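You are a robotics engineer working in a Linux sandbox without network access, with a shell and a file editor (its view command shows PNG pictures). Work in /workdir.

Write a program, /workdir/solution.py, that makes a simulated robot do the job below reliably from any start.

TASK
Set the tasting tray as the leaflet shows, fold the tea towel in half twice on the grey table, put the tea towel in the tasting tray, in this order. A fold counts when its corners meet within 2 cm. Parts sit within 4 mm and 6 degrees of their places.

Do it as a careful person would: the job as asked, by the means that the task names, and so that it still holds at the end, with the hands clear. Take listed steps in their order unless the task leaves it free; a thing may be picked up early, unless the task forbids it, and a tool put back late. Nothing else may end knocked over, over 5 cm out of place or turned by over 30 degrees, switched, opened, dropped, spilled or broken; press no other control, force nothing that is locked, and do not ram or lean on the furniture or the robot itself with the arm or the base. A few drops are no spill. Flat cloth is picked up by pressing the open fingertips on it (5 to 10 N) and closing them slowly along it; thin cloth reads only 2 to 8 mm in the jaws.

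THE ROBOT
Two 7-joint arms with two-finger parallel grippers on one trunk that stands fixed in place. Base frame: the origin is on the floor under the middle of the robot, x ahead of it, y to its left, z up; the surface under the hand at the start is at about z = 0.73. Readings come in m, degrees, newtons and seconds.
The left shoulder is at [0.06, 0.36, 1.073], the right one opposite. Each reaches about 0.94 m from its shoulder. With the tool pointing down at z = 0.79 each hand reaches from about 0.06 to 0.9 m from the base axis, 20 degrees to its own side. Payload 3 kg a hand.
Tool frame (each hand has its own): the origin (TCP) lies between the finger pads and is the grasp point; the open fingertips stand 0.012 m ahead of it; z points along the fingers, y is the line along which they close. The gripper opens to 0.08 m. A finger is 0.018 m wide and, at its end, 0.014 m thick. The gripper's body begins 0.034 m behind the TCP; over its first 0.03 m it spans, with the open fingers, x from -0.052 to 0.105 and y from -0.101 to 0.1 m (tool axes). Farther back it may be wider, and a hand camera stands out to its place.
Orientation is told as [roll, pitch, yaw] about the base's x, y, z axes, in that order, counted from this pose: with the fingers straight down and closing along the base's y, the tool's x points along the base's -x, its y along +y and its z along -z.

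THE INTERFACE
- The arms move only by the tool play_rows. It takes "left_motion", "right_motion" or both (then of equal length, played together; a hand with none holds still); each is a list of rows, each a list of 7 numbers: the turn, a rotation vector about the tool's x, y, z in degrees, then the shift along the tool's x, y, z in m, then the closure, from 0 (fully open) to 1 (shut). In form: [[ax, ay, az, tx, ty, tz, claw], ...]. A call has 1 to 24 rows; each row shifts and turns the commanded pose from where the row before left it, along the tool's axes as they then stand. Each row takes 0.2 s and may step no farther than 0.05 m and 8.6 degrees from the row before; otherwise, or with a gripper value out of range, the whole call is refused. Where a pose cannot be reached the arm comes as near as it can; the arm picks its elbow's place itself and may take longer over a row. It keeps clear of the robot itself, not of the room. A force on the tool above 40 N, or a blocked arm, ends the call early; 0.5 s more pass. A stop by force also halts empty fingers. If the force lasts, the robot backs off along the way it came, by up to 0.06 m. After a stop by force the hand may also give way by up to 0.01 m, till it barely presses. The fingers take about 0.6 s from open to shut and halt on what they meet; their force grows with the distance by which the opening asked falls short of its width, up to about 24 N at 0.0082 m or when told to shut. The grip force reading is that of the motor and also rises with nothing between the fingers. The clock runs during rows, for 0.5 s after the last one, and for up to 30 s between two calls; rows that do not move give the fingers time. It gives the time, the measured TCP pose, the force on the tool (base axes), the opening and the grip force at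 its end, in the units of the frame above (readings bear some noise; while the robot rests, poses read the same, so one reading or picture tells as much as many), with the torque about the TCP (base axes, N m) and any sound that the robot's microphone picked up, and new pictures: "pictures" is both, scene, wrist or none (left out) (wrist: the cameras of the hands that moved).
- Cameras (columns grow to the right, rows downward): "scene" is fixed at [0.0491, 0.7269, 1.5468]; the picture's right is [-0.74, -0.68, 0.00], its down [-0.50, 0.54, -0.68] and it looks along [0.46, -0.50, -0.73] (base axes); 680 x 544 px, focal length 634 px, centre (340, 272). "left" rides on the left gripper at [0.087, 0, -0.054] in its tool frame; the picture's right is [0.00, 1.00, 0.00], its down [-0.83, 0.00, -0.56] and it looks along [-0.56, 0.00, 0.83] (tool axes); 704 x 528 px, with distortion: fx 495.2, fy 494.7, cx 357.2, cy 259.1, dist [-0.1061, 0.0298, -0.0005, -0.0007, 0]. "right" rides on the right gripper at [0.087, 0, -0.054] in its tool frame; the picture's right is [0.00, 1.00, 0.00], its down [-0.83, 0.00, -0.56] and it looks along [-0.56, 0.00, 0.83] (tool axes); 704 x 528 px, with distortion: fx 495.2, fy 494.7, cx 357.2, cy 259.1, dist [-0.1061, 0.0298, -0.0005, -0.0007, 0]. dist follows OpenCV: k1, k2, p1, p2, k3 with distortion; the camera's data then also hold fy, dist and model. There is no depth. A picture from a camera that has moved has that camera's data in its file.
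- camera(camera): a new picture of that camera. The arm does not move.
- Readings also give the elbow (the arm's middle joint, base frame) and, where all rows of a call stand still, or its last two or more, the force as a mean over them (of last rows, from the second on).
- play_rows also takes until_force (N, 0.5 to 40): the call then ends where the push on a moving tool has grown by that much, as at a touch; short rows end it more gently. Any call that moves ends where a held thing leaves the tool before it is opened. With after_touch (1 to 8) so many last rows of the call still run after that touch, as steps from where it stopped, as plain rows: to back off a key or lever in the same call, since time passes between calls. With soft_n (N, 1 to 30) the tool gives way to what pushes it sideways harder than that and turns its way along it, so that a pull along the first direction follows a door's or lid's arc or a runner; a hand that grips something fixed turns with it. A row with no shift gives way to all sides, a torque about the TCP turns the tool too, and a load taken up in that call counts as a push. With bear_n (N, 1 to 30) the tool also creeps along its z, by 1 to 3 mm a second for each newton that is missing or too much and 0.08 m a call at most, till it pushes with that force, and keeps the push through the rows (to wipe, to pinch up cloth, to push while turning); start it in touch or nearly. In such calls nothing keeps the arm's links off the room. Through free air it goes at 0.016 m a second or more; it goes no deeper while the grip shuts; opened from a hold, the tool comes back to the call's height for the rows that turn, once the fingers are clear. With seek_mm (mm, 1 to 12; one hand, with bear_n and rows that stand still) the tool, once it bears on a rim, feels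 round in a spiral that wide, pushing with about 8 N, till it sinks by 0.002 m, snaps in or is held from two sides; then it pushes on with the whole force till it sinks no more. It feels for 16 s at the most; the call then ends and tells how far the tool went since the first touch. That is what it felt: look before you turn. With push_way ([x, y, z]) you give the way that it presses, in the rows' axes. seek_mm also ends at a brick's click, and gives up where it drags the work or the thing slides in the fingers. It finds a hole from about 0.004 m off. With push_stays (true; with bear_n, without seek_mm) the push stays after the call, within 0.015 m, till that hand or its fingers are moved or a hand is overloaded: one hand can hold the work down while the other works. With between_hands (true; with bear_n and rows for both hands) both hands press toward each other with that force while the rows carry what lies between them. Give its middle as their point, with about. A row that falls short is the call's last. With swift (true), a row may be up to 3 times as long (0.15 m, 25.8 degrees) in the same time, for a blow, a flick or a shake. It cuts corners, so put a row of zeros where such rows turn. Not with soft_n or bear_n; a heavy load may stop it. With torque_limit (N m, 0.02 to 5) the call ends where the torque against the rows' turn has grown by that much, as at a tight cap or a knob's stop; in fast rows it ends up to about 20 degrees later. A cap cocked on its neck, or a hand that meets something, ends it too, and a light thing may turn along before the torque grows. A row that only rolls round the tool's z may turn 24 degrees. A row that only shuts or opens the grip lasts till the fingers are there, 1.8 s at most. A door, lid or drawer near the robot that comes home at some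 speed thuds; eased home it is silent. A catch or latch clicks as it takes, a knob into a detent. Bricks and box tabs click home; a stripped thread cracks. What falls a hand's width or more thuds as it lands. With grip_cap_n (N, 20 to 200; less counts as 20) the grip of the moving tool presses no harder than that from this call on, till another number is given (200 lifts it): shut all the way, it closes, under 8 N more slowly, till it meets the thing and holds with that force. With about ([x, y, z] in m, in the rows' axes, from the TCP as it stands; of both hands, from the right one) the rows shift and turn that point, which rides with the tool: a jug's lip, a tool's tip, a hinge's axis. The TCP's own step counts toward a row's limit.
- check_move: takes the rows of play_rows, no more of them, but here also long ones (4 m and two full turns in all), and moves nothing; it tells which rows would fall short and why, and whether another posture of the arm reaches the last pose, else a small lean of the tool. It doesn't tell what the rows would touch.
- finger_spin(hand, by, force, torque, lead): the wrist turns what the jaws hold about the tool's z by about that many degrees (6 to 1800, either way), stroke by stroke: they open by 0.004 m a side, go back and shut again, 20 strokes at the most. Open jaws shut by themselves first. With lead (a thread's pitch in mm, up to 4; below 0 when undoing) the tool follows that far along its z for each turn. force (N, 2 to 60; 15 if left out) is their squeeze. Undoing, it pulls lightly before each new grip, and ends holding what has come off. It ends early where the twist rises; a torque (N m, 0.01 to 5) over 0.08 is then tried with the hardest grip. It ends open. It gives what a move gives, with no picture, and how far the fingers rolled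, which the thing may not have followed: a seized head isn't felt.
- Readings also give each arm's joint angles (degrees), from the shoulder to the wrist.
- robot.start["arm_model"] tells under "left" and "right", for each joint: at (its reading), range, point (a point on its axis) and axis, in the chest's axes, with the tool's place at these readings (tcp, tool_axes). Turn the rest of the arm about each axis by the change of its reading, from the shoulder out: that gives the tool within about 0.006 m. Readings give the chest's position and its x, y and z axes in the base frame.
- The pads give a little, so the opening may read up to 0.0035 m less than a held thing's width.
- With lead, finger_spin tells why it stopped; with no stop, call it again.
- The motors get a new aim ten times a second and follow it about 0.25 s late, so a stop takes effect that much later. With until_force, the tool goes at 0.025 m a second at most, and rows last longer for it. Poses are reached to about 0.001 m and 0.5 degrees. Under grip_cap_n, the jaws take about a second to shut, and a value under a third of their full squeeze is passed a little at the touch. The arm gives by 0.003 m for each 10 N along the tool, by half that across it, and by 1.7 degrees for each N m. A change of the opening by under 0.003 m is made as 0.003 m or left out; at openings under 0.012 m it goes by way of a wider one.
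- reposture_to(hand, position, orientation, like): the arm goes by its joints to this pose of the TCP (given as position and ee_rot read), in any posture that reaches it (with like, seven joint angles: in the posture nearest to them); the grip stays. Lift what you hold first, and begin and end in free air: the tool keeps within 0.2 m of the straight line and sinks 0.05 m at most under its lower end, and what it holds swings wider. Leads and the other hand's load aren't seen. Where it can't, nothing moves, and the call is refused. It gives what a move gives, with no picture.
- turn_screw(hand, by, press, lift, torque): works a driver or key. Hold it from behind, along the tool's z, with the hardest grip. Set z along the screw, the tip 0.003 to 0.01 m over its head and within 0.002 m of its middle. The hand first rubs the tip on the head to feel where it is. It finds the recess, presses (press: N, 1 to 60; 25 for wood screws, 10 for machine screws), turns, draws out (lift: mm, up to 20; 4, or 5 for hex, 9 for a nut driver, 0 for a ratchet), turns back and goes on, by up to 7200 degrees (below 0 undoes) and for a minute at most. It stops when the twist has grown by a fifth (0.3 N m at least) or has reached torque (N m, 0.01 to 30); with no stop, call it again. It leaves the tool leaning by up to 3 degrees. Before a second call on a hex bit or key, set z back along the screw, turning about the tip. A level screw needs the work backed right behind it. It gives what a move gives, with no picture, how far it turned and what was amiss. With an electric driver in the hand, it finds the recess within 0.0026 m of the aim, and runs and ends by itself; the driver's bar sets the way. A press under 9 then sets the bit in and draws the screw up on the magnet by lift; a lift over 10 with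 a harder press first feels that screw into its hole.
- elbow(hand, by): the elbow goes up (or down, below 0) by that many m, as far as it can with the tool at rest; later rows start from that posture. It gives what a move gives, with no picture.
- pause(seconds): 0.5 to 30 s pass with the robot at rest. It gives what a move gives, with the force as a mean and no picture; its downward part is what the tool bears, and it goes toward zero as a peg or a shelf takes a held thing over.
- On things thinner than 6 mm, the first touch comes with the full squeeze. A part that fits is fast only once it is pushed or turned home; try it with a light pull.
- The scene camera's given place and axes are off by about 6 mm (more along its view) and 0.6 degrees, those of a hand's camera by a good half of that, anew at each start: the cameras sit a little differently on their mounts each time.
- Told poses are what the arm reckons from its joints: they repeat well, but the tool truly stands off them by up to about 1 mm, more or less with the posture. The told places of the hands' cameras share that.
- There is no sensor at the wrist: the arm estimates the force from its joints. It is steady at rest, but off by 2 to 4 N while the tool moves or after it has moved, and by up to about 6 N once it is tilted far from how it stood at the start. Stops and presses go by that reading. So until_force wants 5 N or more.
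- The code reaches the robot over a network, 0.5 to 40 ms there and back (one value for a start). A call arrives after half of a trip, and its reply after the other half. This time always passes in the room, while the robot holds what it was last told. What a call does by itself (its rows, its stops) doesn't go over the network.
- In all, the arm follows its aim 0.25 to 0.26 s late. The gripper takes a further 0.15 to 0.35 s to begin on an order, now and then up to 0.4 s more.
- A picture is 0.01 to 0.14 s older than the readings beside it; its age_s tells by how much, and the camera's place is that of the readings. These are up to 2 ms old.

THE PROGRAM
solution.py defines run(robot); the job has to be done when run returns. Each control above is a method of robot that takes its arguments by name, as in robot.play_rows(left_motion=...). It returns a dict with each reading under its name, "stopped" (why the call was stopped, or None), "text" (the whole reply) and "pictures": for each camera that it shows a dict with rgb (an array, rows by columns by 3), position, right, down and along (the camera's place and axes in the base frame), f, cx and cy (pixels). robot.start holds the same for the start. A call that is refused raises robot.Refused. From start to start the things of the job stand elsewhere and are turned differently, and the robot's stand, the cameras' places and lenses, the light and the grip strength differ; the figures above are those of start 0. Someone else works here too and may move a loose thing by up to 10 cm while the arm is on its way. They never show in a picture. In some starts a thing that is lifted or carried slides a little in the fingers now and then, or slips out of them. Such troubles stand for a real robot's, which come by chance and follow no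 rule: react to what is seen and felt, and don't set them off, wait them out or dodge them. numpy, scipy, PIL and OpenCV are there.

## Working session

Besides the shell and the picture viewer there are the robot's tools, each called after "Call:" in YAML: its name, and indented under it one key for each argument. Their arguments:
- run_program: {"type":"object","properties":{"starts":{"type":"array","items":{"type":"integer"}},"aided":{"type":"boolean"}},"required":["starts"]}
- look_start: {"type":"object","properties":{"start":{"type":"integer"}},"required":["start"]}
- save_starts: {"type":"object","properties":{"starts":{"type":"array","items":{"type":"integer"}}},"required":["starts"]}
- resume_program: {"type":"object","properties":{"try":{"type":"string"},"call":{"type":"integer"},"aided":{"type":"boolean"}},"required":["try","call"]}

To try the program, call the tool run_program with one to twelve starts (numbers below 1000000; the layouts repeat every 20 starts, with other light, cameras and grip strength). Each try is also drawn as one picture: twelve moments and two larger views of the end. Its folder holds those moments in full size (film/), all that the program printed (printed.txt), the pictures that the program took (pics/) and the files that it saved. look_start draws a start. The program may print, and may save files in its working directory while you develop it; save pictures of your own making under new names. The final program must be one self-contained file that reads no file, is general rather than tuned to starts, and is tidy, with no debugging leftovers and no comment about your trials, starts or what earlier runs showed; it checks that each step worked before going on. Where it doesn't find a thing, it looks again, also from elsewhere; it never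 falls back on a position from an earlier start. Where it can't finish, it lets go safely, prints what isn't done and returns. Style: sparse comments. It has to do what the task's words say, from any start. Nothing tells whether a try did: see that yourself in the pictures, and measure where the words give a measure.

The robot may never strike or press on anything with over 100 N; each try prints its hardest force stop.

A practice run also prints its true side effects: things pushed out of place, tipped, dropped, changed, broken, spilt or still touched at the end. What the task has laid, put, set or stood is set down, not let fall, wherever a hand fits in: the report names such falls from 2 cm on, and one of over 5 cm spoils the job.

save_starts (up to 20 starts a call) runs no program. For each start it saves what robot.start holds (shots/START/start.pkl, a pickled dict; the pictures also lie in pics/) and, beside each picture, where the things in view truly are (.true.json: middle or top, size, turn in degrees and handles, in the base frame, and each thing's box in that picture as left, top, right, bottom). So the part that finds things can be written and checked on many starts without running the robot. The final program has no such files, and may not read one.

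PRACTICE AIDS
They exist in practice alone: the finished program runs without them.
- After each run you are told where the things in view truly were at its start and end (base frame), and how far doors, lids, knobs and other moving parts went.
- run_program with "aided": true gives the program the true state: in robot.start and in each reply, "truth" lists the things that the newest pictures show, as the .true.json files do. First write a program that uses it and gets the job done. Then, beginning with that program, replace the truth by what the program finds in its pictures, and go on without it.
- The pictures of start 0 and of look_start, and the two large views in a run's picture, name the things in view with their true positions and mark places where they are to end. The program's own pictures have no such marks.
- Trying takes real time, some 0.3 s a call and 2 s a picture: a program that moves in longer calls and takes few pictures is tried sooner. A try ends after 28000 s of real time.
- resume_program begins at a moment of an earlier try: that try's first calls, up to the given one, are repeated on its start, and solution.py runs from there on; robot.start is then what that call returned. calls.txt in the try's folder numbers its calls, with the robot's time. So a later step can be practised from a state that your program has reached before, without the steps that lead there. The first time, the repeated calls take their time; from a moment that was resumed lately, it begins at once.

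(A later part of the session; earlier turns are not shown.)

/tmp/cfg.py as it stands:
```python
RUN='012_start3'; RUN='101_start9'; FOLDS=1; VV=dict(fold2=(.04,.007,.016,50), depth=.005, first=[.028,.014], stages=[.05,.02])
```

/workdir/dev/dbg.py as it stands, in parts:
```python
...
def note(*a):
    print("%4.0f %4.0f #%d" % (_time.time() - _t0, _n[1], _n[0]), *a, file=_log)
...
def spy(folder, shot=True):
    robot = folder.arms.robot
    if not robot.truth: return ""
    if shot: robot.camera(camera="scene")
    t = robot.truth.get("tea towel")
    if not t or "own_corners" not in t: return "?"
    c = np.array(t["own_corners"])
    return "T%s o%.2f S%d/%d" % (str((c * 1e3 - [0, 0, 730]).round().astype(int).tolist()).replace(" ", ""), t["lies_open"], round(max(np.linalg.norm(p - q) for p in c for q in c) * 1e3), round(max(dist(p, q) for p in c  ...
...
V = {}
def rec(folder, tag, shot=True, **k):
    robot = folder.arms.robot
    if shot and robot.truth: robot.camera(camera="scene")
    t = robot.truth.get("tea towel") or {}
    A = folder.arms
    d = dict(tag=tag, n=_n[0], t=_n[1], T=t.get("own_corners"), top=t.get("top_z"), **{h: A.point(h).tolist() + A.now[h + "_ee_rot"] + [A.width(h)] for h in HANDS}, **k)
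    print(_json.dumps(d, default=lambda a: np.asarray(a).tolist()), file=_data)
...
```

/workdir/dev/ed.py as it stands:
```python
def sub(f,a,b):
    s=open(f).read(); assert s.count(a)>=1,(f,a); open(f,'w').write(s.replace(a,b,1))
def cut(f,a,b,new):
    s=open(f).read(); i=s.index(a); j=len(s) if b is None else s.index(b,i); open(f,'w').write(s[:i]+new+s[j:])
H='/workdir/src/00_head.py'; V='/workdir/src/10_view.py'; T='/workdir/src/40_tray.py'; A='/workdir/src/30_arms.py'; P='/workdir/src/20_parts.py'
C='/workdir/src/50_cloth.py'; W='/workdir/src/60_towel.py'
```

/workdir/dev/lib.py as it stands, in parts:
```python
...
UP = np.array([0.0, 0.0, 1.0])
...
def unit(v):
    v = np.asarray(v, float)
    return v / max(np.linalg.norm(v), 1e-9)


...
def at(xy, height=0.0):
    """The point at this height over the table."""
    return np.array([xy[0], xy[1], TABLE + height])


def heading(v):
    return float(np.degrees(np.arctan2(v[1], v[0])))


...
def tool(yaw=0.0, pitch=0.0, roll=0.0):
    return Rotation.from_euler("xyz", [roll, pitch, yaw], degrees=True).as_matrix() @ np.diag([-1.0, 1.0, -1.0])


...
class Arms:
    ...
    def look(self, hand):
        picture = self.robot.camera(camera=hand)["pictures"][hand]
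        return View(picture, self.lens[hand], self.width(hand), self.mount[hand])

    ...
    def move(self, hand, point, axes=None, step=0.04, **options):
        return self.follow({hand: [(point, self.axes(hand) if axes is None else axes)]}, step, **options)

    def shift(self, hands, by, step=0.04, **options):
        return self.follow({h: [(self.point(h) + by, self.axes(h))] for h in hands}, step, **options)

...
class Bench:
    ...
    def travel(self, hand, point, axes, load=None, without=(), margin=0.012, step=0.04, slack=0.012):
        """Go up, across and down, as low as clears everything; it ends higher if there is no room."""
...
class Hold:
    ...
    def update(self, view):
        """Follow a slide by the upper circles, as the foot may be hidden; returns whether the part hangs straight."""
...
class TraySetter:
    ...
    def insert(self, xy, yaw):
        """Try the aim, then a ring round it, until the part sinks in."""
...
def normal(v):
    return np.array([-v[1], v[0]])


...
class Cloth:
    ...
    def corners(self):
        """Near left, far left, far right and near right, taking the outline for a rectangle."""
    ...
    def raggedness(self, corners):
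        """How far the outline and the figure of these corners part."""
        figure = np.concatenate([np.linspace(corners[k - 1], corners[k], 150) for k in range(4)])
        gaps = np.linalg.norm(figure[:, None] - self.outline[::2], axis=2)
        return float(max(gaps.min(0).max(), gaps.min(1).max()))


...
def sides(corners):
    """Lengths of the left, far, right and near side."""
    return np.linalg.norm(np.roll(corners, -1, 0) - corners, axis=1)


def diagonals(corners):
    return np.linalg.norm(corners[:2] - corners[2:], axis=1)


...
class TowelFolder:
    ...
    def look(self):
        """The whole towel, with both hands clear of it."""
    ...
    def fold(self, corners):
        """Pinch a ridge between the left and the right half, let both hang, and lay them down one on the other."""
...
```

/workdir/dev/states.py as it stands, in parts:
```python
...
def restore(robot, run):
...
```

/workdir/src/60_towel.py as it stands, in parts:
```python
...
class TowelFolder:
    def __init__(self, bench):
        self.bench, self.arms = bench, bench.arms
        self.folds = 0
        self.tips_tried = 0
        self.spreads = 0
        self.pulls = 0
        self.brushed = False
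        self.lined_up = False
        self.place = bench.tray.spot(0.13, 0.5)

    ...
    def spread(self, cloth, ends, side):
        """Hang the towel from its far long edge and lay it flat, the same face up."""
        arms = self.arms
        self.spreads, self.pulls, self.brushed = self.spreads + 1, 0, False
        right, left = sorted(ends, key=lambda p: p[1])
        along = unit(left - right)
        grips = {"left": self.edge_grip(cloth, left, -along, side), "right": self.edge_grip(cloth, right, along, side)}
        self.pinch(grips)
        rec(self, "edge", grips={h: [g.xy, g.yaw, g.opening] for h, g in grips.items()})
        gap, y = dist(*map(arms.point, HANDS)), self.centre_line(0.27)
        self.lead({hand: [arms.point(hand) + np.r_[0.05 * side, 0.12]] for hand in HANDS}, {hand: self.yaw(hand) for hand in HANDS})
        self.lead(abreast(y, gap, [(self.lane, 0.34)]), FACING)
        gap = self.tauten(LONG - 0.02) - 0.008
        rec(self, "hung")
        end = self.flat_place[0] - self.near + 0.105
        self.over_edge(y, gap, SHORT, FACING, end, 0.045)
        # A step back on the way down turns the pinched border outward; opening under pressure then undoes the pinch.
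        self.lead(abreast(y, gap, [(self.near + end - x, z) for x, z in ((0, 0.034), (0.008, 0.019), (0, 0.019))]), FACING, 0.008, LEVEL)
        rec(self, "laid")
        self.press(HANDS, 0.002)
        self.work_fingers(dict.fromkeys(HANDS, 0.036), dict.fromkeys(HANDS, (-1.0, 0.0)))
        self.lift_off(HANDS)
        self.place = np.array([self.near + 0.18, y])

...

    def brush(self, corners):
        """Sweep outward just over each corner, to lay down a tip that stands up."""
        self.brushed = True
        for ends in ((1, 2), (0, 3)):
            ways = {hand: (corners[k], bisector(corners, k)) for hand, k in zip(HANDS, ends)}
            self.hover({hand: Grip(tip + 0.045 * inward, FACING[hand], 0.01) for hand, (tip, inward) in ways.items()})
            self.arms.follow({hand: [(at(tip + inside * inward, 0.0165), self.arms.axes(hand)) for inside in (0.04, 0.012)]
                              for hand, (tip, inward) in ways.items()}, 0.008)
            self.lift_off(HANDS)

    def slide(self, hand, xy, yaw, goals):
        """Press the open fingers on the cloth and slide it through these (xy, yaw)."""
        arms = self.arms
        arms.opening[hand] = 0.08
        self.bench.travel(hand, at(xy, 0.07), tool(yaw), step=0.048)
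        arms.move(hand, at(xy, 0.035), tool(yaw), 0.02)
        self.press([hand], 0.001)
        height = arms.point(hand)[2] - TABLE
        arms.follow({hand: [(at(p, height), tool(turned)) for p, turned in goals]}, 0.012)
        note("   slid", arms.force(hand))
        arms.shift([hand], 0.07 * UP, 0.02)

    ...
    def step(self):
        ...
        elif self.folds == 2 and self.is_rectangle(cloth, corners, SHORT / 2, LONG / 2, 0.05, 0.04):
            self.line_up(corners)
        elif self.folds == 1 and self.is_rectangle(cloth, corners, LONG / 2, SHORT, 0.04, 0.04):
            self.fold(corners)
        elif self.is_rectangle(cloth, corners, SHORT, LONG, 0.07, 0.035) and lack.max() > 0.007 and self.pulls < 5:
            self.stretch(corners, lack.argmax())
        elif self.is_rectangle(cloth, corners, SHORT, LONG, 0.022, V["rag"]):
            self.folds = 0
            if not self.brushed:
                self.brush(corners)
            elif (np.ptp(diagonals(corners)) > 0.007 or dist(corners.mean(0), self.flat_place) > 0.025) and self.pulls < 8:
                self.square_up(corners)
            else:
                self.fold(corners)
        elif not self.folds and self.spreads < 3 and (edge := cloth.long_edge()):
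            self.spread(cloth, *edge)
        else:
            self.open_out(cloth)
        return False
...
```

```bash
cd /workdir; cat dev/dbg.py dev/r2.py dev/xw.py; cat mk rs rx v2 lg
```

```text
import time as _time, pickle as _pickle
_log = open("log.txt", "w", buffering=1)
_trace = open("trace.txt", "w", buffering=1)
_t0 = _time.time()
_n = [0, 0.0]
np.set_printoptions(suppress=True, linewidth=200, legacy="1.25")
def note(*a):
    print("%4.0f %4.0f #%d" % (_time.time() - _t0, _n[1], _n[0]), *a, file=_log)
class Traced:
    def __init__(self, robot):
        self._r = robot; self.start = robot.start; self.Refused = robot.Refused; self.truth = {}
        self._see(robot.start)
        try: _pickle.dump(Arms(robot).lens, open("lens.pkl", "wb"))
        except Exception: pass
    def _see(self, r):
        for t in r.get("truth") or []:
            if "centre" in t or t["name"] not in self.truth: self.truth[t["name"]] = t
    def __getattr__(self, name):
        f = getattr(self._r, name)
        def g(**k):
            r = f(**k); _n[0] += 1; self.last = r; _n[1] = r.get("time", _n[1]); self._see(r)
            s = "#%d %.1f %s " % (_n[0], _n[1], name)
            for h in ("left", "right"):
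                if h + "_motion" in k:
                    m = np.array(k[h + "_motion"])
                    s += "%s[%d %s c%.2f] p%s r%s f%s w%.4f g%.0f " % (h[0].upper(), len(m), (m[:, 3:6].sum(0) * 1e3).round(1), m[-1, 6], np.array(r[h + "_position"]), np.array(r[h + "_ee_rot"]), np.array(r[h + "_contact_force"]), r[h + "_gripper_width"], r[h + "_grip_force"])
            s += str({a: b for a, b in k.items() if "motion" not in a and a != "pictures"}) + " " + str(r.get("stopped") or "")
            extra = [l for l in r.get("text", "").splitlines() if l.strip() and not l.startswith(("left_", "right_", "time", "chest", "stopped", "right joints", "left joints"))]
            print(s, *([] if name == "camera" else extra), file=_trace)
            return r
        return g
TRUE = dict(zip([p.name for p in LEAFLET_ORDER], ['tasting cup', 'infuser basket', 'cup lid', 'sand timer', 'leaf caddy', 'caddy lid']))
def spy(folder, shot=True):
    robot = folder.arms.robot
    if not robot.truth: return ""
    if shot: robot.camera(camera="scene")
    t = robot.truth.get("tea towel")
    if not t or "own_corners" not in t: return "?"
    c = np.array(t["own_corners"])
    return "T%s o%.2f S%d/%d" % (str((c * 1e3 - [0, 0, 730]).round().astype(int).tolist()).replace(" ", ""), t["lies_open"], round(max(np.linalg.norm(p - q) for p in c for q in c) * 1e3), round(max(dist(p, q) for p in c for q in c) * 1e3))
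import json as _json
_data = open("data.txt", "w", buffering=1)
V = {}
def rec(folder, tag, shot=True, **k):
    robot = folder.arms.robot
    if shot and robot.truth: robot.camera(camera="scene")
    t = robot.truth.get("tea towel") or {}
    A = folder.arms
    d = dict(tag=tag, n=_n[0], t=_n[1], T=t.get("own_corners"), top=t.get("top_z"), **{h: A.point(h).tolist() + A.now[h + "_ee_rot"] + [A.width(h)] for h in HANDS}, **k)
    print(_json.dumps(d, default=lambda a: np.asarray(a).tolist()), file=_data)
def draw_variants(rng):
    for k, o in CHOICES.items(): V[k] = o[rng.integers(len(o))]
def run(robot):
    bench = Bench(Traced(robot))
    try:
        bench.park("left")
        bench.calibrate_right()
        setter = TraySetter(bench)
        setter.survey(CUP)
        bench.calibrate_left()
        setter.run()
        _pickle.dump((bench.tray.row, bench.tray.yaw, bench.near_edge, bench.leaflet, bench.arms.mount, _n[0]), open("state.pkl", "wb"))
        f = TowelFolder(bench); t0 = _n[1]; done = 0
        note("TRAYDONE", bench.near_edge, bench.leaflet)
        rng = np.random.default_rng(int(abs(bench.tray.row[0]) * 1e7) % 100000); draw_variants(rng)
        while _n[1] - t0 < BUDGET + 100 * f.folds and done < CYCLES:
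            try:
                if f.step():
                    done += 1; note("CYCLE", done)
                    if done < CYCLES: f.fetch(f.look())
            except Trouble as t:
                note("TROUBLE", t); f.recover()
    except Trouble as t:
        note("GAVE UP", t)
def run(robot):
    b = restore(robot, RUN)
    f = TowelFolder(b); A = b.arms
    V.update(dict(fold1=(.045,.007,.007,55), fold2=(.08,.007,.016,50), rag=.022, depth=.004, short=1), **VV)
    f.place, f.folds = f.flat_place - [.02, 0], FOLDS
    def bite(depth, still):
        if V.get("off"): A.shift(HANDS, np.array([0, V["off"], 0]))
        if V.get("roll"): A.move("right", A.point("right"), Rotation.from_euler("x", -V["roll"], degrees=True).as_matrix() @ A.axes("right"))
        A.shift(HANDS, -.004 * UP, .004); note("free", A.force("right"), A.now["right_torque"], A.now["right_ee_rot"])
        f.press(HANDS, V["depth"]); A.look("right"); note("torque", A.now["right_torque"], A.now["left_torque"])
        for w in V.get("first", []):
            s = A.grip_each(dict.fromkeys(HANDS, w)); A.look("right"); note(w, s and s[:50], A.force("right"))
        if V.get("first"):
            A.shift(HANDS, .01 * UP, .005); A.grip(HANDS, V.get("wide", .08)); f.press(HANDS, V["depth"]); A.look("right")
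        for w in V.get("stages", [.018]):
            s = A.grip_each(dict.fromkeys(HANDS, w), V.get("rows", 1)); A.look("right"); note(w, s and s[:50], A.force("right"))
        rec(f, "gathered")
        if V.get("ease"): A.shift(V.get("who", HANDS), V["ease"] * UP)
        A.grip_each(dict.fromkeys(HANDS, 0.0)); A.look("right"); note("shut", A.force("right"), [A.width(h) for h in HANDS])
        A.shift(HANDS, .02 * UP, .005); A.look("right")
        note("  pinched", [A.width(h) for h in HANDS])
    f.bite = bite
    if V.get('short'):
        def stop(*a): A.look('right'); raise StopIteration
        f.draw = stop
        try: f.step()
        except StopIteration: return
    f.step(); f.fold = f.line_up = f.open_out = lambda *a: None; f.step()
#!/bin/bash
# usage: ./mk [extra files]  -> solution.py ; lib.py holds the sources without extras
cd /workdir; cat src/*.py > dev/lib.py; cat src/*.py "$@" > solution.py; python3 -m py_compile solution.py
#!/bin/bash
# rs RUN STEPS [extra python]: build a towel-only resume program
cd /workdir; echo "RUN='$1'; STEPS=$2; VV={}; PLACE=None; FOLDS=0; AFTER=''; $3" > /tmp/cfg.py; ./mk dev/dbg.py dev/states.py dev/x1.py /tmp/cfg.py
#!/bin/bash
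# rx FILE [python]: build a resume experiment
cd /workdir; echo "RUN='012_start3'; $2" > /tmp/cfg.py; ./mk dev/dbg.py dev/states.py $1 /tmp/cfg.py
#!/bin/bash
# v2 RUN: log + ridge pictures of an xw.py trial
cd /workdir; cut -c6-170 runs/$1/log.txt | tail -n +2; python3 dev/dat.py $1 | cut -c1-70
python3 - $1 <<'P'
import sys,cv2,glob,numpy as np
fs=sorted(glob.glob(f'/workdir/runs/{sys.argv[1]}/pics/*_right.png'))[1:]
cv2.imwrite('/workdir/view/a.png',np.hstack([np.clip(cv2.imread(f)[300:528,230:490]*1.6,0,255).astype(np.uint8) for f in fs[-8:-1]]))
P
#!/bin/bash
# lg RUN [pattern]: towel part of the logs
cd /workdir; for d in runs/${1}_start*; do echo "== $d"; sed -n '/TRAYDONE/,$p' $d/log.txt | grep -E "${2:-LOOK|TROUBLE|GAVE|span|halted}" | cut -c6-190 | sed 's/area //; s/True //; s/\. / /g; s/\.\]/]/g; s/ o[01]\...//'; grep -c TROUBLE <(sed '/TRAYDONE/,$d' $d/log.txt); done
```

```bash
cd /workdir; for r in 113_start9 096_start13 101_start1 111_start13; do ls -d runs/$r* 2>/dev/null; grep -h LOOK runs/$r/log.txt | tail -4 | cut -c1-200; done; ls runs | tail -30; cat dev/xv.py; cat dev/dat.py
```

```text
runs/113_start9
  63  444 #45 LOOK 0 area 0.1300 True [292. 445. 293. 440.] [533. 527.] rag 4 T[[607,-165,1],[315,-155,12],[314,280,1],[607,277,1]] o0.98 S533/533
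  88  473 #59 LOOK 0 area 0.1303 True [293. 448. 291. 440.] [530. 534.] rag 5 T[[580,-160,1],[290,-152,13],[290,283,1],[584,284,1]] o0.99 S529/529
 154  517 #82 LOOK 1 area 0.0656 True [222. 298. 220. 294.] [370. 370.] rag 8 T[[305,217,2],[309,-73,1],[312,-77,3],[309,217,5]] o0.50 S294/294
 242  561 #105 LOOK 2 area 0.0330 True [138. 223. 166. 225.] [273. 267.] rag 11 T[[312,-67,8],[333,-74,5],[331,-71,1],[332,-73,7]] o0.26 S22/22
runs/096_start13
   3  411 #4 LOOK 0 area 0.1317 True [299. 449. 295. 441.] [535. 535.] rag 5 T[[692,254,4],[398,238,1],[419,-204,2],[712,-191,1]] o1.00 S533/533
  75  460 #27 LOOK 1 area 0.0659 True [222. 298. 221. 298.] [372. 372.] rag 6 T[[410,177,6],[411,-117,3],[408,-117,1],[409,178,3]] o0.51 S295/295
 165  508 #50 LOOK 2 area 0.0332 True [147. 224. 151. 228.] [271. 271.] rag 11 T[[432,-78,9],[436,-75,2],[433,-77,4],[423,-71,8]] o0.27 S15/14
 194  536 #61 LOOK 2 area 0.0348 True [247. 149. 242. 150.] [287. 287.] rag 20 T[[525,-170,9],[528,-173,2],[526,-171,4],[532,-161,8]] o0.25 S14/13
runs/101_start1
runs/101_start10
runs/101_start11
runs/101_start16
 517  457 #306 LOOK 1 area 0.0657 True [222. 299. 222. 297.] [372. 370.] rag 8 T[[353,-147,1],[353,150,1],[354,149,3],[359,-143,3]] o0.52 S297/297
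 587  503 #329 LOOK 2 area 0.0335 True [146. 225. 150. 225.] [271. 268.] rag 6 T[[378,-101,2],[378,-98,5],[383,-101,6],[383,-96,1]] o0.27 S7/7
 614  528 #339 LOOK 2 area 0.0334 True [228. 148. 221. 151.] [268. 272.] rag 6 T[[467,-118,2],[470,-118,4],[467,-123,6],[471,-122,1]] o0.26 S6/6
 656  554 #354 LOOK 2 area 0.0336 True [240. 151. 210. 154.] [275. 267.] rag 14 T[[489,-337,8],[491,-337,11],[480,-355,10],[496,-337,7]] o0.26 S24/24
099_start13
100_start13
101_start0
101_start1
101_start10
101_start11
101_start16
101_start9
102_start16
103_start16
104_start13
105_start13
106_start13
107_start13
108_start13
109_start1
110_start13
111_start1
112_start9
113_start9
114_start9
115_start9
116_start9
117_start9
118_start9
119_start9
120_start9
121_start9
122_start9
123_start9
def run(robot):
    b = restore(robot, RUN)
    f = TowelFolder(b)
    V.update(dict(fold1=(.045,.007,.007,55), fold2=(.08,.007,.016,50), rag=.022))
    t = b.arms.robot.truth.get("tea towel")
    f.place = np.array([f.near + .16, f.centre_line(.27)])
    def see():
        c = f.look(); k = c.corners()
        note("LOOK", "area %.4f" % c.area, (sides(k) * 1e3).round(), (diagonals(k) * 1e3).round(), "rag %.0f" % (c.raggedness(k) * 1e3), spy(f, False))
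        rec(f, "look", False, corners=k)
        return k
    try:
        exec(DO, globals(), locals())
    except Trouble as t:
        note("TROUBLE", t)
import json,sys,numpy as np
def rows(run): return [json.loads(l) for l in open(f'/workdir/runs/{run}/data.txt')]
mm=lambda a: str((np.array(a)*1e3).round().astype(int).tolist()).replace(' ','')
if __name__=='__main__':
    for d in rows(sys.argv[1]):
        if len(sys.argv)>2 and not int(sys.argv[2])<=d['n']<=int(sys.argv[3]): continue
        hs=[mm(np.array(d[h][:3])-[0,0,.73])+' w%.1f'%(d[h][6]*1e3) for h in ('left','right') if d[h][2]<.9]
        if d['tag']=='seen': print(d['n'],'seen',mm(d['guess']),d['seen'] and mm(d['seen']))
        elif d['tag']!='flat': print(d['n'],d['tag'],mm(np.array(d['T'])-[0,0,.73]),*hs)grep: runs/111_start13/log.txt: No such file or directory
```

```bash
cd /workdir; cat > dev/xj.py <<'E'
def run(robot):
    b = restore(robot, RUN)
    f = TowelFolder(b); A = b.arms
    V.update(dict(fold1=(.045,.007,.007,55), fold2=(.08,.007,.016,50), rag=.022))
    f.place, f.folds = f.flat_place - [.02, 0], 1
    def see():
        c = f.look(); k = c.corners()
        note("LOOK", "area %.4f" % c.area, (sides(k) * 1e3).round(), (diagonals(k) * 1e3).round(), "rag %.0f" % (c.raggedness(k) * 1e3), spy(f, False), (k * 1e3).round().tolist())
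        rec(f, "look", False, corners=k)
        return k
    def jog(k, to):
        along = unit(k[2] - k[3]); side = normal(along)
        xy = k[3] + .012 * side
        A.opening["right"] = .006
        axes = tool(heading(along))
        b.travel("right", at(xy - .02 * along, .05), axes)
        A.look("right")
        A.move("right", at(xy - .02 * along, .0135), axes, .01)
        A.move("right", at(k[2] + .012 * side - (to + .009) * along, .0135), axes, .004)
        rec(f, "pushed")
        A.move("right", at(xy - .02 * along, .0135), axes, .01)
        A.shift(["right"], .06 * UP)
    try:
        f.fold(see())
        k = see()
        for to in TO:
            jog(k, to); k = see()
    except Trouble as t:
        note("TROUBLE", t)
E
./rx dev/xj.py "RUN='101_start9'; TO=[.15,.143]"
```

```text
(no output)
```

Call:
resume_program:
  try: "113_start9"
  call: 345
  aided: true

```text
start 9: the program ran to its end; ended at 595 s after 47 calls; force stops 0; side effects: none; picture: runs/124_start9/film.png
truly, at the start (base frame, m): tasting cup middle [0.57, -0.104, 0.763], turned 75.0 degrees; infuser basket middle [0.368, -0.138, 0.757], turned -12.0 degrees; cup lid middle [0.446, 0.068, 0.743], turned 147.0 degrees; sand timer middle [0.343, -0.036, 0.772], turned -84.0 degrees; leaf caddy middle [0.499, -0.022, 0.753], turned -93.0 degrees; caddy lid middle [0.552, 0.068, 0.742], turned -178.0 degrees; tea towel middle [0.487, 0.257, 0.752], its own corners [[0.349, 0.224, 0.731], [0.447, 0.19, 0.731], [0.59, 0.345, 0.731], [0.565, 0.367, 0.731]], 20% lying open; grey table top [0.58, 0.015, 0.73], turned -90.0 degrees; tasting tray top [0.543, -0.315, 0.736], turned -90.0 degrees; tasting tray middle [0.495, -0.315, 0.744], turned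 -90.0 degrees; tasting tray leaflet middle [0.774, 0.026, 0.863], turned -91.0 degrees
truly, at the end (base frame, m): tasting cup middle [0.358, -0.249, 0.769], turned 75.0 degrees; infuser basket middle [0.358, -0.249, 0.787], turned 38.0 degrees; cup lid middle [0.359, -0.248, 0.821], turned 158.0 degrees; sand timer middle [0.358, -0.323, 0.778], turned -131.0 degrees; leaf caddy middle [0.357, -0.387, 0.759], turned -142.0 degrees; caddy lid middle [0.357, -0.386, 0.787], turned 152.0 degrees; tea towel middle [0.397, 0.035, 0.735], its own corners [[0.321, -0.062, 0.742], [0.338, -0.074, 0.736], [0.337, -0.073, 0.731], [0.337, -0.073, 0.738]], 26% lying open; grey table top [0.58, 0.015, 0.73], turned -90.0 degrees; tasting tray top [0.543, -0.315, 0.736], turned -90.0 degrees; tasting tray leaflet middle [0.774, 0.026, 0.863], turned -91.0 degrees; tasting tray middle [0.495, -0.315, 0.744], turned -90.0 degrees
```

```bash
cd /workdir; cut -c1-230 runs/124_start9/log.txt; python3 dev/dat.py 124_start9; ls runs/124_start9/pics | tail -22
```

```text
   3  524 #4 LOOK area 0.0658 [222. 298. 221. 295.] [369. 371.] rag 7 T[[305,218,3],[306,-73,1],[310,-78,3],[309,216,5]] o0.50 S296/296 [[307.0, 218.0], [529.0, 221.0], [529.0, -77.0], [308.0, -77.0]]
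  13  539 #10    press [(15.8, 8), (16.5, 11)]
  25  546 #13   pinched [0.0034, 0.0036]
  67  568 #27 LOOK area 0.0351 [147. 219. 168. 224.] [272. 271.] rag 11 T[[313,-65,8],[336,-74,5],[335,-73,1],[335,-73,7]] o0.27 S25/25 [[322.0, 151.0], [469.0, 148.0], [480.0, -71.0], [312.0, -73.0]]
  79  582 #37 LOOK area 0.0348 [147. 220. 161. 225.] [272. 268.] rag 11 T[[319,-62,12],[337,-74,6],[336,-73,1],[336,-73,7]] o0.27 S23/22 [[321.0, 150.0], [468.0, 147.0], [479.0, -72.0], [318.0, -75.0]]
  89  595 #47 LOOK area 0.0346 [146. 219. 159. 223.] [271. 266.] rag 10 T[[321,-62,12],[338,-74,6],[337,-73,1],[337,-73,8]] o0.26 S22/21 [[321.0, 149.0], [467.0, 148.0], [480.0, -71.0], [321.0, -74.0]]
4 look [[305,218,3],[306,-73,1],[310,-78,3],[309,216,5]]
14 held [[309,195,4],[305,-38,1],[307,-41,3],[309,185,4]] [512,71,32] w3.4 [314,72,32] w3.6
17 hung [[416,-47,50],[420,-49,72],[428,-52,71],[412,-52,71]]
21 laid [[313,-66,8],[336,-74,5],[335,-74,1],[335,-73,7]] [442,132,40] w3.4 [442,-68,40] w3.4
27 look [[313,-65,8],[336,-74,5],[335,-73,1],[335,-73,7]]
32 pushed [[331,-62,15],[338,-73,6],[337,-73,1],[337,-73,9]] [321,-61,13] w5.9
37 look [[319,-62,12],[337,-74,6],[336,-73,1],[336,-73,7]]
42 pushed [[337,-61,17],[340,-73,8],[338,-73,1],[340,-72,15]] [327,-62,14] w5.9
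47 look [[321,-62,12],[338,-74,6],[337,-73,1],[337,-73,8]]
397_left.json
397_left.png
407_scene.json
407_scene.png
410_scene.json
410_scene.png
414_scene.json
414_scene.png
420_left.json
420_left.png
422_right.json
422_right.png
425_scene.json
425_scene.png
430_left.json
430_left.png
432_right.json
432_right.png
435_scene.json
435_scene.png
440_left.json
440_left.png
```

```bash
cd /workdir
python3 - <<'E'
import sys; sys.path.insert(0,'dev')
from ed import *
cut(W,'    def brush(self, corners):','    def slide(','')
sub(W,'''            if not self.brushed:
                self.brush(corners)
            elif (np.ptp''','''            if (np.ptp''')
sub(W,'''        self.spreads, self.pulls, self.brushed = self.spreads + 1, 0, False''','''        self.spreads, self.pulls = self.spreads + 1, 0''')
sub(W,'''        self.brushed = False
''','')
E
grep -n "brush" src/*.py; sed -n '/def slide/,+3p' src/60_towel.py
echo 'BUDGET=800; CYCLES=2; CHOICES=dict(fold1=[(.045,.007,.007,55)],fold2=[(.08,.007,.016,50)],rag=[.022])' > /tmp/cfg.py; ./mk dev/dbg.py dev/r2.py /tmp/cfg.py
```

```text
    def slide(self, hand, xy, yaw, goals):
        """Press the open fingers on the cloth and slide it through these (xy, yaw)."""
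        arms = self.arms
        arms.opening[hand] = 0.08
```

Call:
run_program:
  starts: [11,16,3,5,14,17]
  aided: true

```text
start 11: the program ran to its end; ended at 417 s after 366 calls; force stops 0; side effects: none; picture: runs/125_start11/film.png
truly, at the start (base frame, m): tasting cup middle [0.281, -0.102, 0.763], turned -152.0 degrees; infuser basket middle [0.488, -0.138, 0.757], turned 121.0 degrees; cup lid middle [0.531, 0.077, 0.743], turned -125.0 degrees; sand timer middle [0.563, -0.105, 0.772], turned -10.0 degrees; leaf caddy middle [0.389, -0.101, 0.753], turned -117.0 degrees; caddy lid middle [0.45, -0.015, 0.742], turned 41.0 degrees; tea towel middle [0.442, 0.195, 0.749], its own corners [[0.313, 0.163, 0.731], [0.407, 0.144, 0.731], [0.556, 0.292, 0.731], [0.484, 0.206, 0.755]], 19% lying open; grey table top [0.53, 0.015, 0.73], turned -90.0 degrees; tasting tray top [0.493, -0.315, 0.736], turned -90.0 degrees; tasting tray middle [0.445, -0.315, 0.744], turned -90.0 degrees; tasting tray leaflet middle [0.72, 0.02, 0.863], turned -91.0 degrees
truly, at the end (base frame, m): tasting cup middle [0.306, -0.249, 0.769], turned -152.0 degrees; infuser basket middle [0.306, -0.249, 0.787], turned 140.0 degrees; cup lid middle [0.306, -0.25, 0.821], turned -125.0 degrees; sand timer middle [0.307, -0.323, 0.778], turned -60.0 degrees; leaf caddy middle [0.32, -0.115, 0.749], turned -145.0 degrees; caddy lid middle [0.45, -0.015, 0.742], turned 41.0 degrees; tea towel middle [0.442, 0.195, 0.749], its own corners [[0.313, 0.163, 0.731], [0.407, 0.144, 0.731], [0.556, 0.292, 0.731], [0.484, 0.206, 0.755]], 19% lying open; grey table top [0.53, 0.015, 0.73], turned -90.0 degrees; tasting tray top [0.492, -0.315, 0.736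], turned -90.0 degrees; tasting tray middle [0.444, -0.315, 0.744], turned -90.0 degrees

start 16: the program ran to its end; ended at 1143 s after 662 calls; force stops 2, the hardest at 40 N; side effects: none; picture: runs/125_start16/film.png
truly, at the start (base frame, m): tasting cup middle [0.611, -0.022, 0.763], turned -112.0 degrees; infuser basket middle [0.639, -0.155, 0.757], turned 88.0 degrees; cup lid middle [0.737, -0.21, 0.743], turned 174.0 degrees; sand timer middle [0.731, -0.034, 0.772], turned 45.0 degrees; leaf caddy middle [0.529, -0.06, 0.753], turned -123.0 degrees; caddy lid middle [0.523, -0.197, 0.742], turned 136.0 degrees; tea towel middle [0.662, 0.213, 0.751], its own corners [[0.523, 0.188, 0.748], [0.612, 0.166, 0.731], [0.805, 0.265, 0.731], [0.673, 0.159, 0.755]], 22% lying open; grey table top [0.78, -0.035, 0.73], turned -90.0 degrees; tasting tray top [0.743, -0.365, 0.736], turned -90.0 degrees; tasting tray middle [0.695, -0.365, 0.744], turned -90.0 degrees
truly, at the end (base frame, m): tasting cup middle [0.558, -0.299, 0.769], turned -112.0 degrees; infuser basket middle [0.558, -0.299, 0.787], turned 88.0 degrees; cup lid middle [0.558, -0.299, 0.821], turned -126.0 degrees; sand timer middle [0.559, -0.373, 0.778], turned -35.0 degrees; leaf caddy middle [0.557, -0.437, 0.759], turned -173.0 degrees; caddy lid middle [0.557, -0.438, 0.787], turned -123.0 degrees; tea towel middle [0.557, 0.148, 0.734], its own corners [[0.491, 0.361, 0.775], [0.657, 0.223, 0.731], [0.503, -0.116, 0.742], [0.713, 0.074, 0.731]], 57% lying open; grey table top [0.78, -0.035, 0.73], turned -90.0 degrees; tasting tray top [0.743, -0.365, 0.736], turned -90.0 degrees; tasting tray middle [0.695, -0.365, 0.744], turned -90.0 degrees

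start 3: the program ran to its end; ended at 1022 s after 601 calls; force stops 2, the hardest at 44 N; side effects: none; picture: runs/125_start3/film.png
truly, at the start (base frame, m): tasting cup middle [0.478, -0.13, 0.763], turned -100.0 degrees; infuser basket middle [0.587, -0.091, 0.757], turned 41.0 degrees; cup lid middle [0.709, 0.056, 0.743], turned 77.0 degrees; sand timer middle [0.71, -0.126, 0.772], turned -134.0 degrees; leaf caddy middle [0.485, -0.044, 0.753], turned -141.0 degrees; caddy lid middle [0.51, 0.06, 0.742], turned -75.0 degrees; tea towel middle [0.586, 0.281, 0.752], its own corners [[0.465, 0.27, 0.732], [0.576, 0.24, 0.731], [0.716, 0.368, 0.732], [0.685, 0.277, 0.766]], 19% lying open; grey table top [0.68, 0.015, 0.73], turned -90.0 degrees; tasting tray top [0.643, -0.315, 0.736], turned -90.0 degrees; tasting tray middle [0.595, -0.315, 0.744], turned -90.0 degrees; tasting tray leaflet middle [0.868, 0.018, 0.863], turned -90.0 degrees
truly, at the end (base frame, m): tasting cup middle [0.459, -0.25, 0.769], turned -118.0 degrees; infuser basket middle [0.46, -0.252, 0.787], turned 43.0 degrees; cup lid middle [0.46, -0.252, 0.821], turned 80.0 degrees; sand timer middle [0.458, -0.324, 0.778], turned -54.0 degrees; leaf caddy middle [0.458, -0.388, 0.759], turned 168.0 degrees; caddy lid middle [0.459, -0.389, 0.787], turned -6.0 degrees; tea towel middle [0.545, 0.046, 0.733], its own corners [[0.414, -0.175, 0.742], [0.691, -0.144, 0.731], [0.685, 0.27, 0.731], [0.402, 0.265, 0.734]], 90% lying open; grey table top [0.68, 0.015, 0.73], turned -90.0 degrees; tasting tray top [0.644, -0.315, 0.736], turned -90.0 degrees; tasting tray middle [0.596, -0.315, 0.744], turned -90.0 degrees; tasting tray leaflet middle [0.9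, 0.031, 0.863], turned -89.0 degrees

start 5: the program ran to its end; ended at 1073 s after 622 calls; force stops 1, the hardest at 40 N; side effects: none; picture: runs/125_start5/film.png
truly, at the start (base frame, m): tasting cup middle [0.544, -0.117, 0.763], turned 162.0 degrees; infuser basket middle [0.645, 0.027, 0.757], turned 85.0 degrees; cup lid middle [0.736, -0.146, 0.743], turned 114.0 degrees; sand timer middle [0.498, 0.098, 0.772], turned -171.0 degrees; leaf caddy middle [0.758, -0.036, 0.753], turned 37.0 degrees; caddy lid middle [0.561, 0.041, 0.742], turned -172.0 degrees; tea towel middle [0.628, 0.234, 0.75], its own corners [[0.499, 0.234, 0.733], [0.585, 0.181, 0.731], [0.769, 0.285, 0.756], [0.747, 0.312, 0.731]], 22% lying open; grey table top [0.73, 0.015, 0.73], turned -90.0 degrees; tasting tray top [0.693, -0.315, 0.736], turned -90.0 degrees; tasting tray middle [0.645, -0.315, 0.744], turned -90.0 degrees
truly, at the end (base frame, m): tea towel middle [0.5, 0.136, 0.736], its own corners [[0.539, -0.036, 0.749], [0.491, -0.049, 0.731], [0.642, 0.304, 0.731], [0.473, 0.361, 0.747]], 58% lying open; grey table top [0.73, 0.015, 0.73], turned -90.0 degrees; tasting tray middle [0.645, -0.314, 0.744], turned -90.0 degrees

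start 14: the program ran to its end; ended at 1081 s after 619 calls; force stops 5, the hardest at 40 N; side effects: none; picture: runs/125_start14/film.png
truly, at the start (base frame, m): tasting cup middle [0.709, -0.282, 0.763], turned 54.0 degrees; infuser basket middle [0.587, -0.263, 0.757], turned -38.0 degrees; cup lid middle [0.404, -0.162, 0.743], turned 170.0 degrees; sand timer middle [0.666, -0.077, 0.772], turned 179.0 degrees; leaf caddy middle [0.633, -0.156, 0.753], turned -10.0 degrees; caddy lid middle [0.547, -0.182, 0.742], turned 72.0 degrees; tea towel middle [0.591, 0.152, 0.748], its own corners [[0.467, 0.139, 0.732], [0.549, 0.105, 0.731], [0.717, 0.232, 0.731], [0.628, 0.174, 0.763]], 20% lying open; grey table top [0.68, -0.135, 0.73], turned -90.0 degrees; tasting tray top [0.643, -0.465, 0.736], turned -90.0 degrees; tasting tray middle [0.595, -0.465, 0.744], turned -90.0 degrees; tasting tray leaflet middle [0.882, -0.124, 0.863], turned -90.0 degrees
truly, at the end (base frame, m): tasting cup middle [0.453, -0.538, 0.769], turned 51.0 degrees; infuser basket middle [0.453, -0.54, 0.787], turned -40.0 degrees; cup lid middle [0.453, -0.54, 0.821], turned 167.0 degrees; sand timer middle [0.45, -0.612, 0.778], turned 96.0 degrees; leaf caddy middle [0.446, -0.675, 0.759], turned -62.0 degrees; caddy lid middle [0.447, -0.676, 0.787], turned 140.0 degrees; tea towel middle [0.454, 0.027, 0.736], its own corners [[0.556, -0.064, 0.738], [0.416, -0.224, 0.731], [0.568, 0.056, 0.738], [0.409, 0.256, 0.748]], 52% lying open; grey table top [0.68, -0.135, 0.73], turned -90.0 degrees; tasting tray top [0.635, -0.612, 0.736], turned -93.0 degrees; tasting tray middle [0.587, -0.61, 0.744], turned -93.0 degrees

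start 17: the program ran to its end; ended at 1087 s after 641 calls; force stops 1, the hardest at 40 N; side effects: none; picture: runs/125_start17/film.png
truly, at the start (base frame, m): tasting cup middle [0.728, -0.27, 0.763], turned 113.0 degrees; infuser basket middle [0.469, -0.266, 0.757], turned -10.0 degrees; cup lid middle [0.725, -0.087, 0.743], turned -25.0 degrees; sand timer middle [0.573, -0.185, 0.772], turned -70.0 degrees; leaf caddy middle [0.747, -0.176, 0.753], turned 86.0 degrees; caddy lid middle [0.641, -0.157, 0.742], turned 106.0 degrees; tea towel middle [0.658, 0.12, 0.751], its own corners [[0.522, 0.078, 0.731], [0.619, 0.044, 0.731], [0.758, 0.236, 0.731], [0.691, 0.115, 0.773]], 19% lying open; grey table top [0.73, -0.135, 0.73], turned -90.0 degrees; tasting tray top [0.693, -0.465, 0.736], turned -90.0 degrees; tasting tray middle [0.645, -0.465, 0.744], turned -90.0 degrees
truly, at the end (base frame, m): tasting cup middle [0.509, -0.399, 0.769], turned 113.0 degrees; infuser basket middle [0.508, -0.398, 0.787], turned -10.0 degrees; cup lid middle [0.508, -0.398, 0.821], turned 6.0 degrees; sand timer middle [0.508, -0.472, 0.778], turned -150.0 degrees; leaf caddy middle [0.509, -0.537, 0.759], turned 37.0 degrees; caddy lid middle [0.51, -0.537, 0.787], turned 174.0 degrees; tea towel middle [0.607, 0.063, 0.733], its own corners [[0.707, 0.278, 0.733], [0.501, 0.287, 0.731], [0.443, -0.149, 0.731], [0.736, -0.159, 0.737]], 86% lying open; grey table top [0.73, -0.135, 0.73], turned -90.0 degrees; tasting tray top [0.693, -0.465, 0.736], turned -90.0 degrees; tasting tray leaflet middle [0.897, -0.125, 0.863], turned -91.0 degrees; tasting tray middle [0.645, -0.465, 0.744], turned -90.0 degrees
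```

```bash
cd /workdir; ./lg 125 "LOOK|TROUBLE|GAVE|CYCLE" | sed 's/T\[\[.*\]\]//' | cut -c1-120
```

```text
== runs/125_start11
7
== runs/125_start14
 236 #196 LOOK 0 0.0264 [ 72 270  58 271] [288 267] rag 54  S267/267
 344 #249 LOOK 0 0.0582 [241 427  13 528] [524 436] rag 60  S517/517
 448 #301 LOOK 0 0.0605 [264 399  12 517] [523 400] rag 61  S517/516
 565 #353 LOOK 0 0.0758 [271 208 274 536] [428 435] rag 60  S513/513
 612 #383 LOOK 0 0.1227 [296 421 262 446] [516 514] rag 23  S521/521
 636 #396 LOOK 0 0.1274 [294 427 287 443] [519 526] rag 18  S528/528
 658 #409 LOOK 0 0.1265 [291 438 283 441] [527 523] rag 11  S530/530
 680 #422 LOOK 0 0.1294 [292 448 294 442] [536 529] rag 4  S532/532
 702 #435 LOOK 0 0.1300 [294 445 293 448] [536 533] rag 5  S531/531
 752 #458 LOOK 1 0.0664 [223 299 220 298] [372 371] rag 4  S296/296
 797 #481 LOOK 2 0.0354 [149 229 166 229] [277 279] rag 11  S27/23
 824 #492 LOOK 2 0.0362 [249 151 223 169] [281 288] rag 14  S27/24
 841 #501 TROUBLE the towel is not in the fingers
 852 #506 LOOK 2 0.0361 [248 150 223 169] [281 287] rag 14  S27/24
 869 #515 TROUBLE the towel is not in the fingers
 879 #520 LOOK 2 0.0362 [249 150 223 169] [282 287] rag 15  S27/24
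 898 #529 TROUBLE the towel is not in the fingers
 908 #534 LOOK 2 0.0358 [248 136 234 169] [283 287] rag 20  S27/24
 937 #551 LOOK 2 0.0267 [204 129 229 129] [260 243] rag 13  S30/26
 937 #551 CYCLE 1
 977 #568 LOOK 2 0.0204 [152 104 140 133] [180 194] rag 23  S132/132
0
== runs/125_start16
 230 #203 LOOK 0 0.0289 [183 102 272 230] [213 327] rag 46  S293/292
 334 #255 LOOK 0 0.0650 [251 436  28 481] [504 424] rag 22  S485/485
 443 #306 LOOK 0 0.0668 [ 39 390 277 490] [399 503] rag 37  S476/476
 498 #336 LOOK 0 0.0942 [149 426 295 405] [462 469] rag 23  S435/435
 606 #388 LOOK 0 0.0646 [187 251 265 470] [408 407] rag 47  S480/480
 656 #418 LOOK 0 0.1224 [289 406 260 443] [508 502] rag 21  S513/513
 681 #431 LOOK 0 0.1231 [289 440 263 440] [524 515] rag 15  S515/515
 705 #444 LOOK 0 0.1260 [289 438 277 438] [524 518] rag 8  S514/514
 732 #458 LOOK 0 0.1262 [290 437 278 439] [522 522] rag 7  S513/513
 754 #471 LOOK 0 0.1266 [290 437 279 439] [522 523] rag 7  S513/513
 776 #484 LOOK 0 0.1263 [290 436 277 439] [521 522] rag 7  S512/512
 821 #507 LOOK 1 0.0652 [222 297 219 298] [371 369] rag 8  S294/294
 871 #530 LOOK 2 0.0344 [148 223 160 221] [275 265] rag 8  S30/28
 897 #540 LOOK 2 0.0346 [234 147 232 161] [280 279] rag 18  S31/29
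 931 #557 LOOK 2 0.0303 [200 143 236 146] [266 257] rag 18  S36/31
 931 #557 CYCLE 1
 969 #574 LOOK 2 0.0186 [105 148 104 164] [184 191] rag 38  S82/82
 988 #583 TROUBLE a hand fell short with the towel
1004 #591 LOOK 0 0.0200 [ 93 156 148 181] [174 232] rag 31  S101/99
0
== runs/125_start17
 241 #213 LOOK 0 0.0248 [301 103 261  45] [275 302] rag 39  S284/284
 388 #288 LOOK 0 0.0693 [241 199 273 476] [413 384] rag 47  S476/476
 440 #318 LOOK 0 0.1188 [223 443 294 442] [506 517] rag 28  S504/504
 470 #331 LOOK 0 0.1271 [288 445 292 438] [520 536] rag 8  S523/522
 493 #344 LOOK 0 0.1300 [295 447 295 440] [530 535] rag 6  S531/531
 542 #367 LOOK 1 0.0656 [221 299 220 292] [371 366] rag 5  S296/296
 587 #390 LOOK 2 0.0333 [147 221 148 228] [275 263] rag 7  S15/15
 619 #402 LOOK 2 0.0350 [226 151 238 151] [280 273] rag 12  S14/14
 649 #419 LOOK 2 0.0299 [218 141 225 140] [258 266] rag 14  S16/15
 649 #419 CYCLE 1
 685 #436 LOOK 2 0.0207 [ 85 135 190 164] [197 193] rag 33  S138/138
 789 #488 LOOK 0 0.0454 [ 12 376 251 526] [382 525] rag 38  S509/509
 938 #562 LOOK 0 0.0483 [ 11 389 216 515] [395 513] rag 40  S519/519
1037 #614 LOOK 0 0.0640 [ 17 409 279 497] [423 491] rag 42  S457/457
0
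== runs/125_start3
 221 #189 LOOK 0 0.0248 [275  73 271  58] [264 296] rag 37  S269/269
 274 #215 TROUBLE the towel is not in the fingers
 286 #223 LOOK 0 0.0343 [ 53 432  23 429] [422 442] rag 38  S444/444
 394 #276 LOOK 0 0.0697 [277 418  82 466] [509 423] rag 23  S485/485
 449 #306 LOOK 0 0.1222 [288 446 256 437] [522 515] rag 16  S524/524
 472 #319 LOOK 0 0.1273 [289 440 291 435] [528 522] rag 9  S534/534
 497 #332 LOOK 0 0.1274 [289 442 292 441] [531 527] rag 8  S534/534
 548 #355 LOOK 1 0.0652 [221 298 211 298] [369 367] rag 5  S300/300
 593 #378 LOOK 2 0.0342 [151 228 153 232] [274 277] rag 11  S20/20
 618 #388 LOOK 2 0.0343 [233 150 225 153] [279 269] rag 10  S21/21
 645 #403 LOOK 2 0.0333 [229 146 224 156] [275 269] rag 12  S24/24
 645 #403 CYCLE 1
 681 #420 LOOK 2 0.0253 [126 146 124 173] [222 180] rag 44  S157/157
 781 #472 LOOK 0 0.0874 [294 427 101 464] [507 447] rag 22  S499/499
 836 #502 LOOK 0 0.1129 [293 445 225 436] [499 521] rag 10  S511/510
 858 #513 TROUBLE the right hand did not arrive (None)
 868 #520 LOOK 0 0.1153 [291 422 262 435] [499 520] rag 20  S513/513
 896 #533 LOOK 0 0.1168 [292 415 272 435] [493 526] rag 18  S517/517
 923 #546 LOOK 0 0.1180 [288 437 272 438] [514 524] rag 25  S518/518
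 949 #559 LOOK 0 0.1185 [290 432 265 440] [515 518] rag 19  S507/507
 962 #565 TROUBLE the fingers did not reach the towel
 976 #574 LOOK 0 0.1183 [290 434 266 438] [515 519] rag 19  S508/508
0
== runs/125_start5
 261 #227 LOOK 0 0.0292 [287 103 256  64] [258 307] rag 50  S276/275
 364 #280 LOOK 0 0.0854 [277 439  83 478] [526 436] rag 18  S520/520
 418 #310 LOOK 0 0.1279 [283 444 287 440] [528 523] rag 10  S530/530
 439 #321 TROUBLE the right hand did not arrive (None)
 457 #331 LOOK 0 0.1276 [289 444 286 437] [529 523] rag 7  S532/532
 482 #344 LOOK 0 0.1281 [289 445 292 435] [530 524] rag 7  S533/533
 512 #358 LOOK 0 0.1288 [292 445 293 443] [536 527] rag 7  S536/536
 534 #371 LOOK 0 0.1297 [291 448 291 442] [534 530] rag 5  S535/535
 592 #395 LOOK 1 0.0658 [222 297 220 299] [372 370] rag 7  S299/299
 644 #419 LOOK 2 0.0318 [134 223 149 226] [275 255] rag 10  S21/21
 670 #429 LOOK 2 0.0323 [238 140 220 150] [261 280] rag 13  S21/21
 701 #446 LOOK 2 0.0304 [228 132 208 158] [260 263] rag 14  S19/19
 701 #446 CYCLE 1
 736 #463 LOOK 2 0.0209 [160  43 220 157] [187 224] rag 31  S132/129
 844 #511 TROUBLE the towel was not carried through (None)
 862 #521 LOOK 0 0.0287 [158 231  95 135] [213 214] rag 37  S200/198
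 972 #574 LOOK 0 0.0790 [260 435  60 492] [531 424] rag 37  S518/518
1
```

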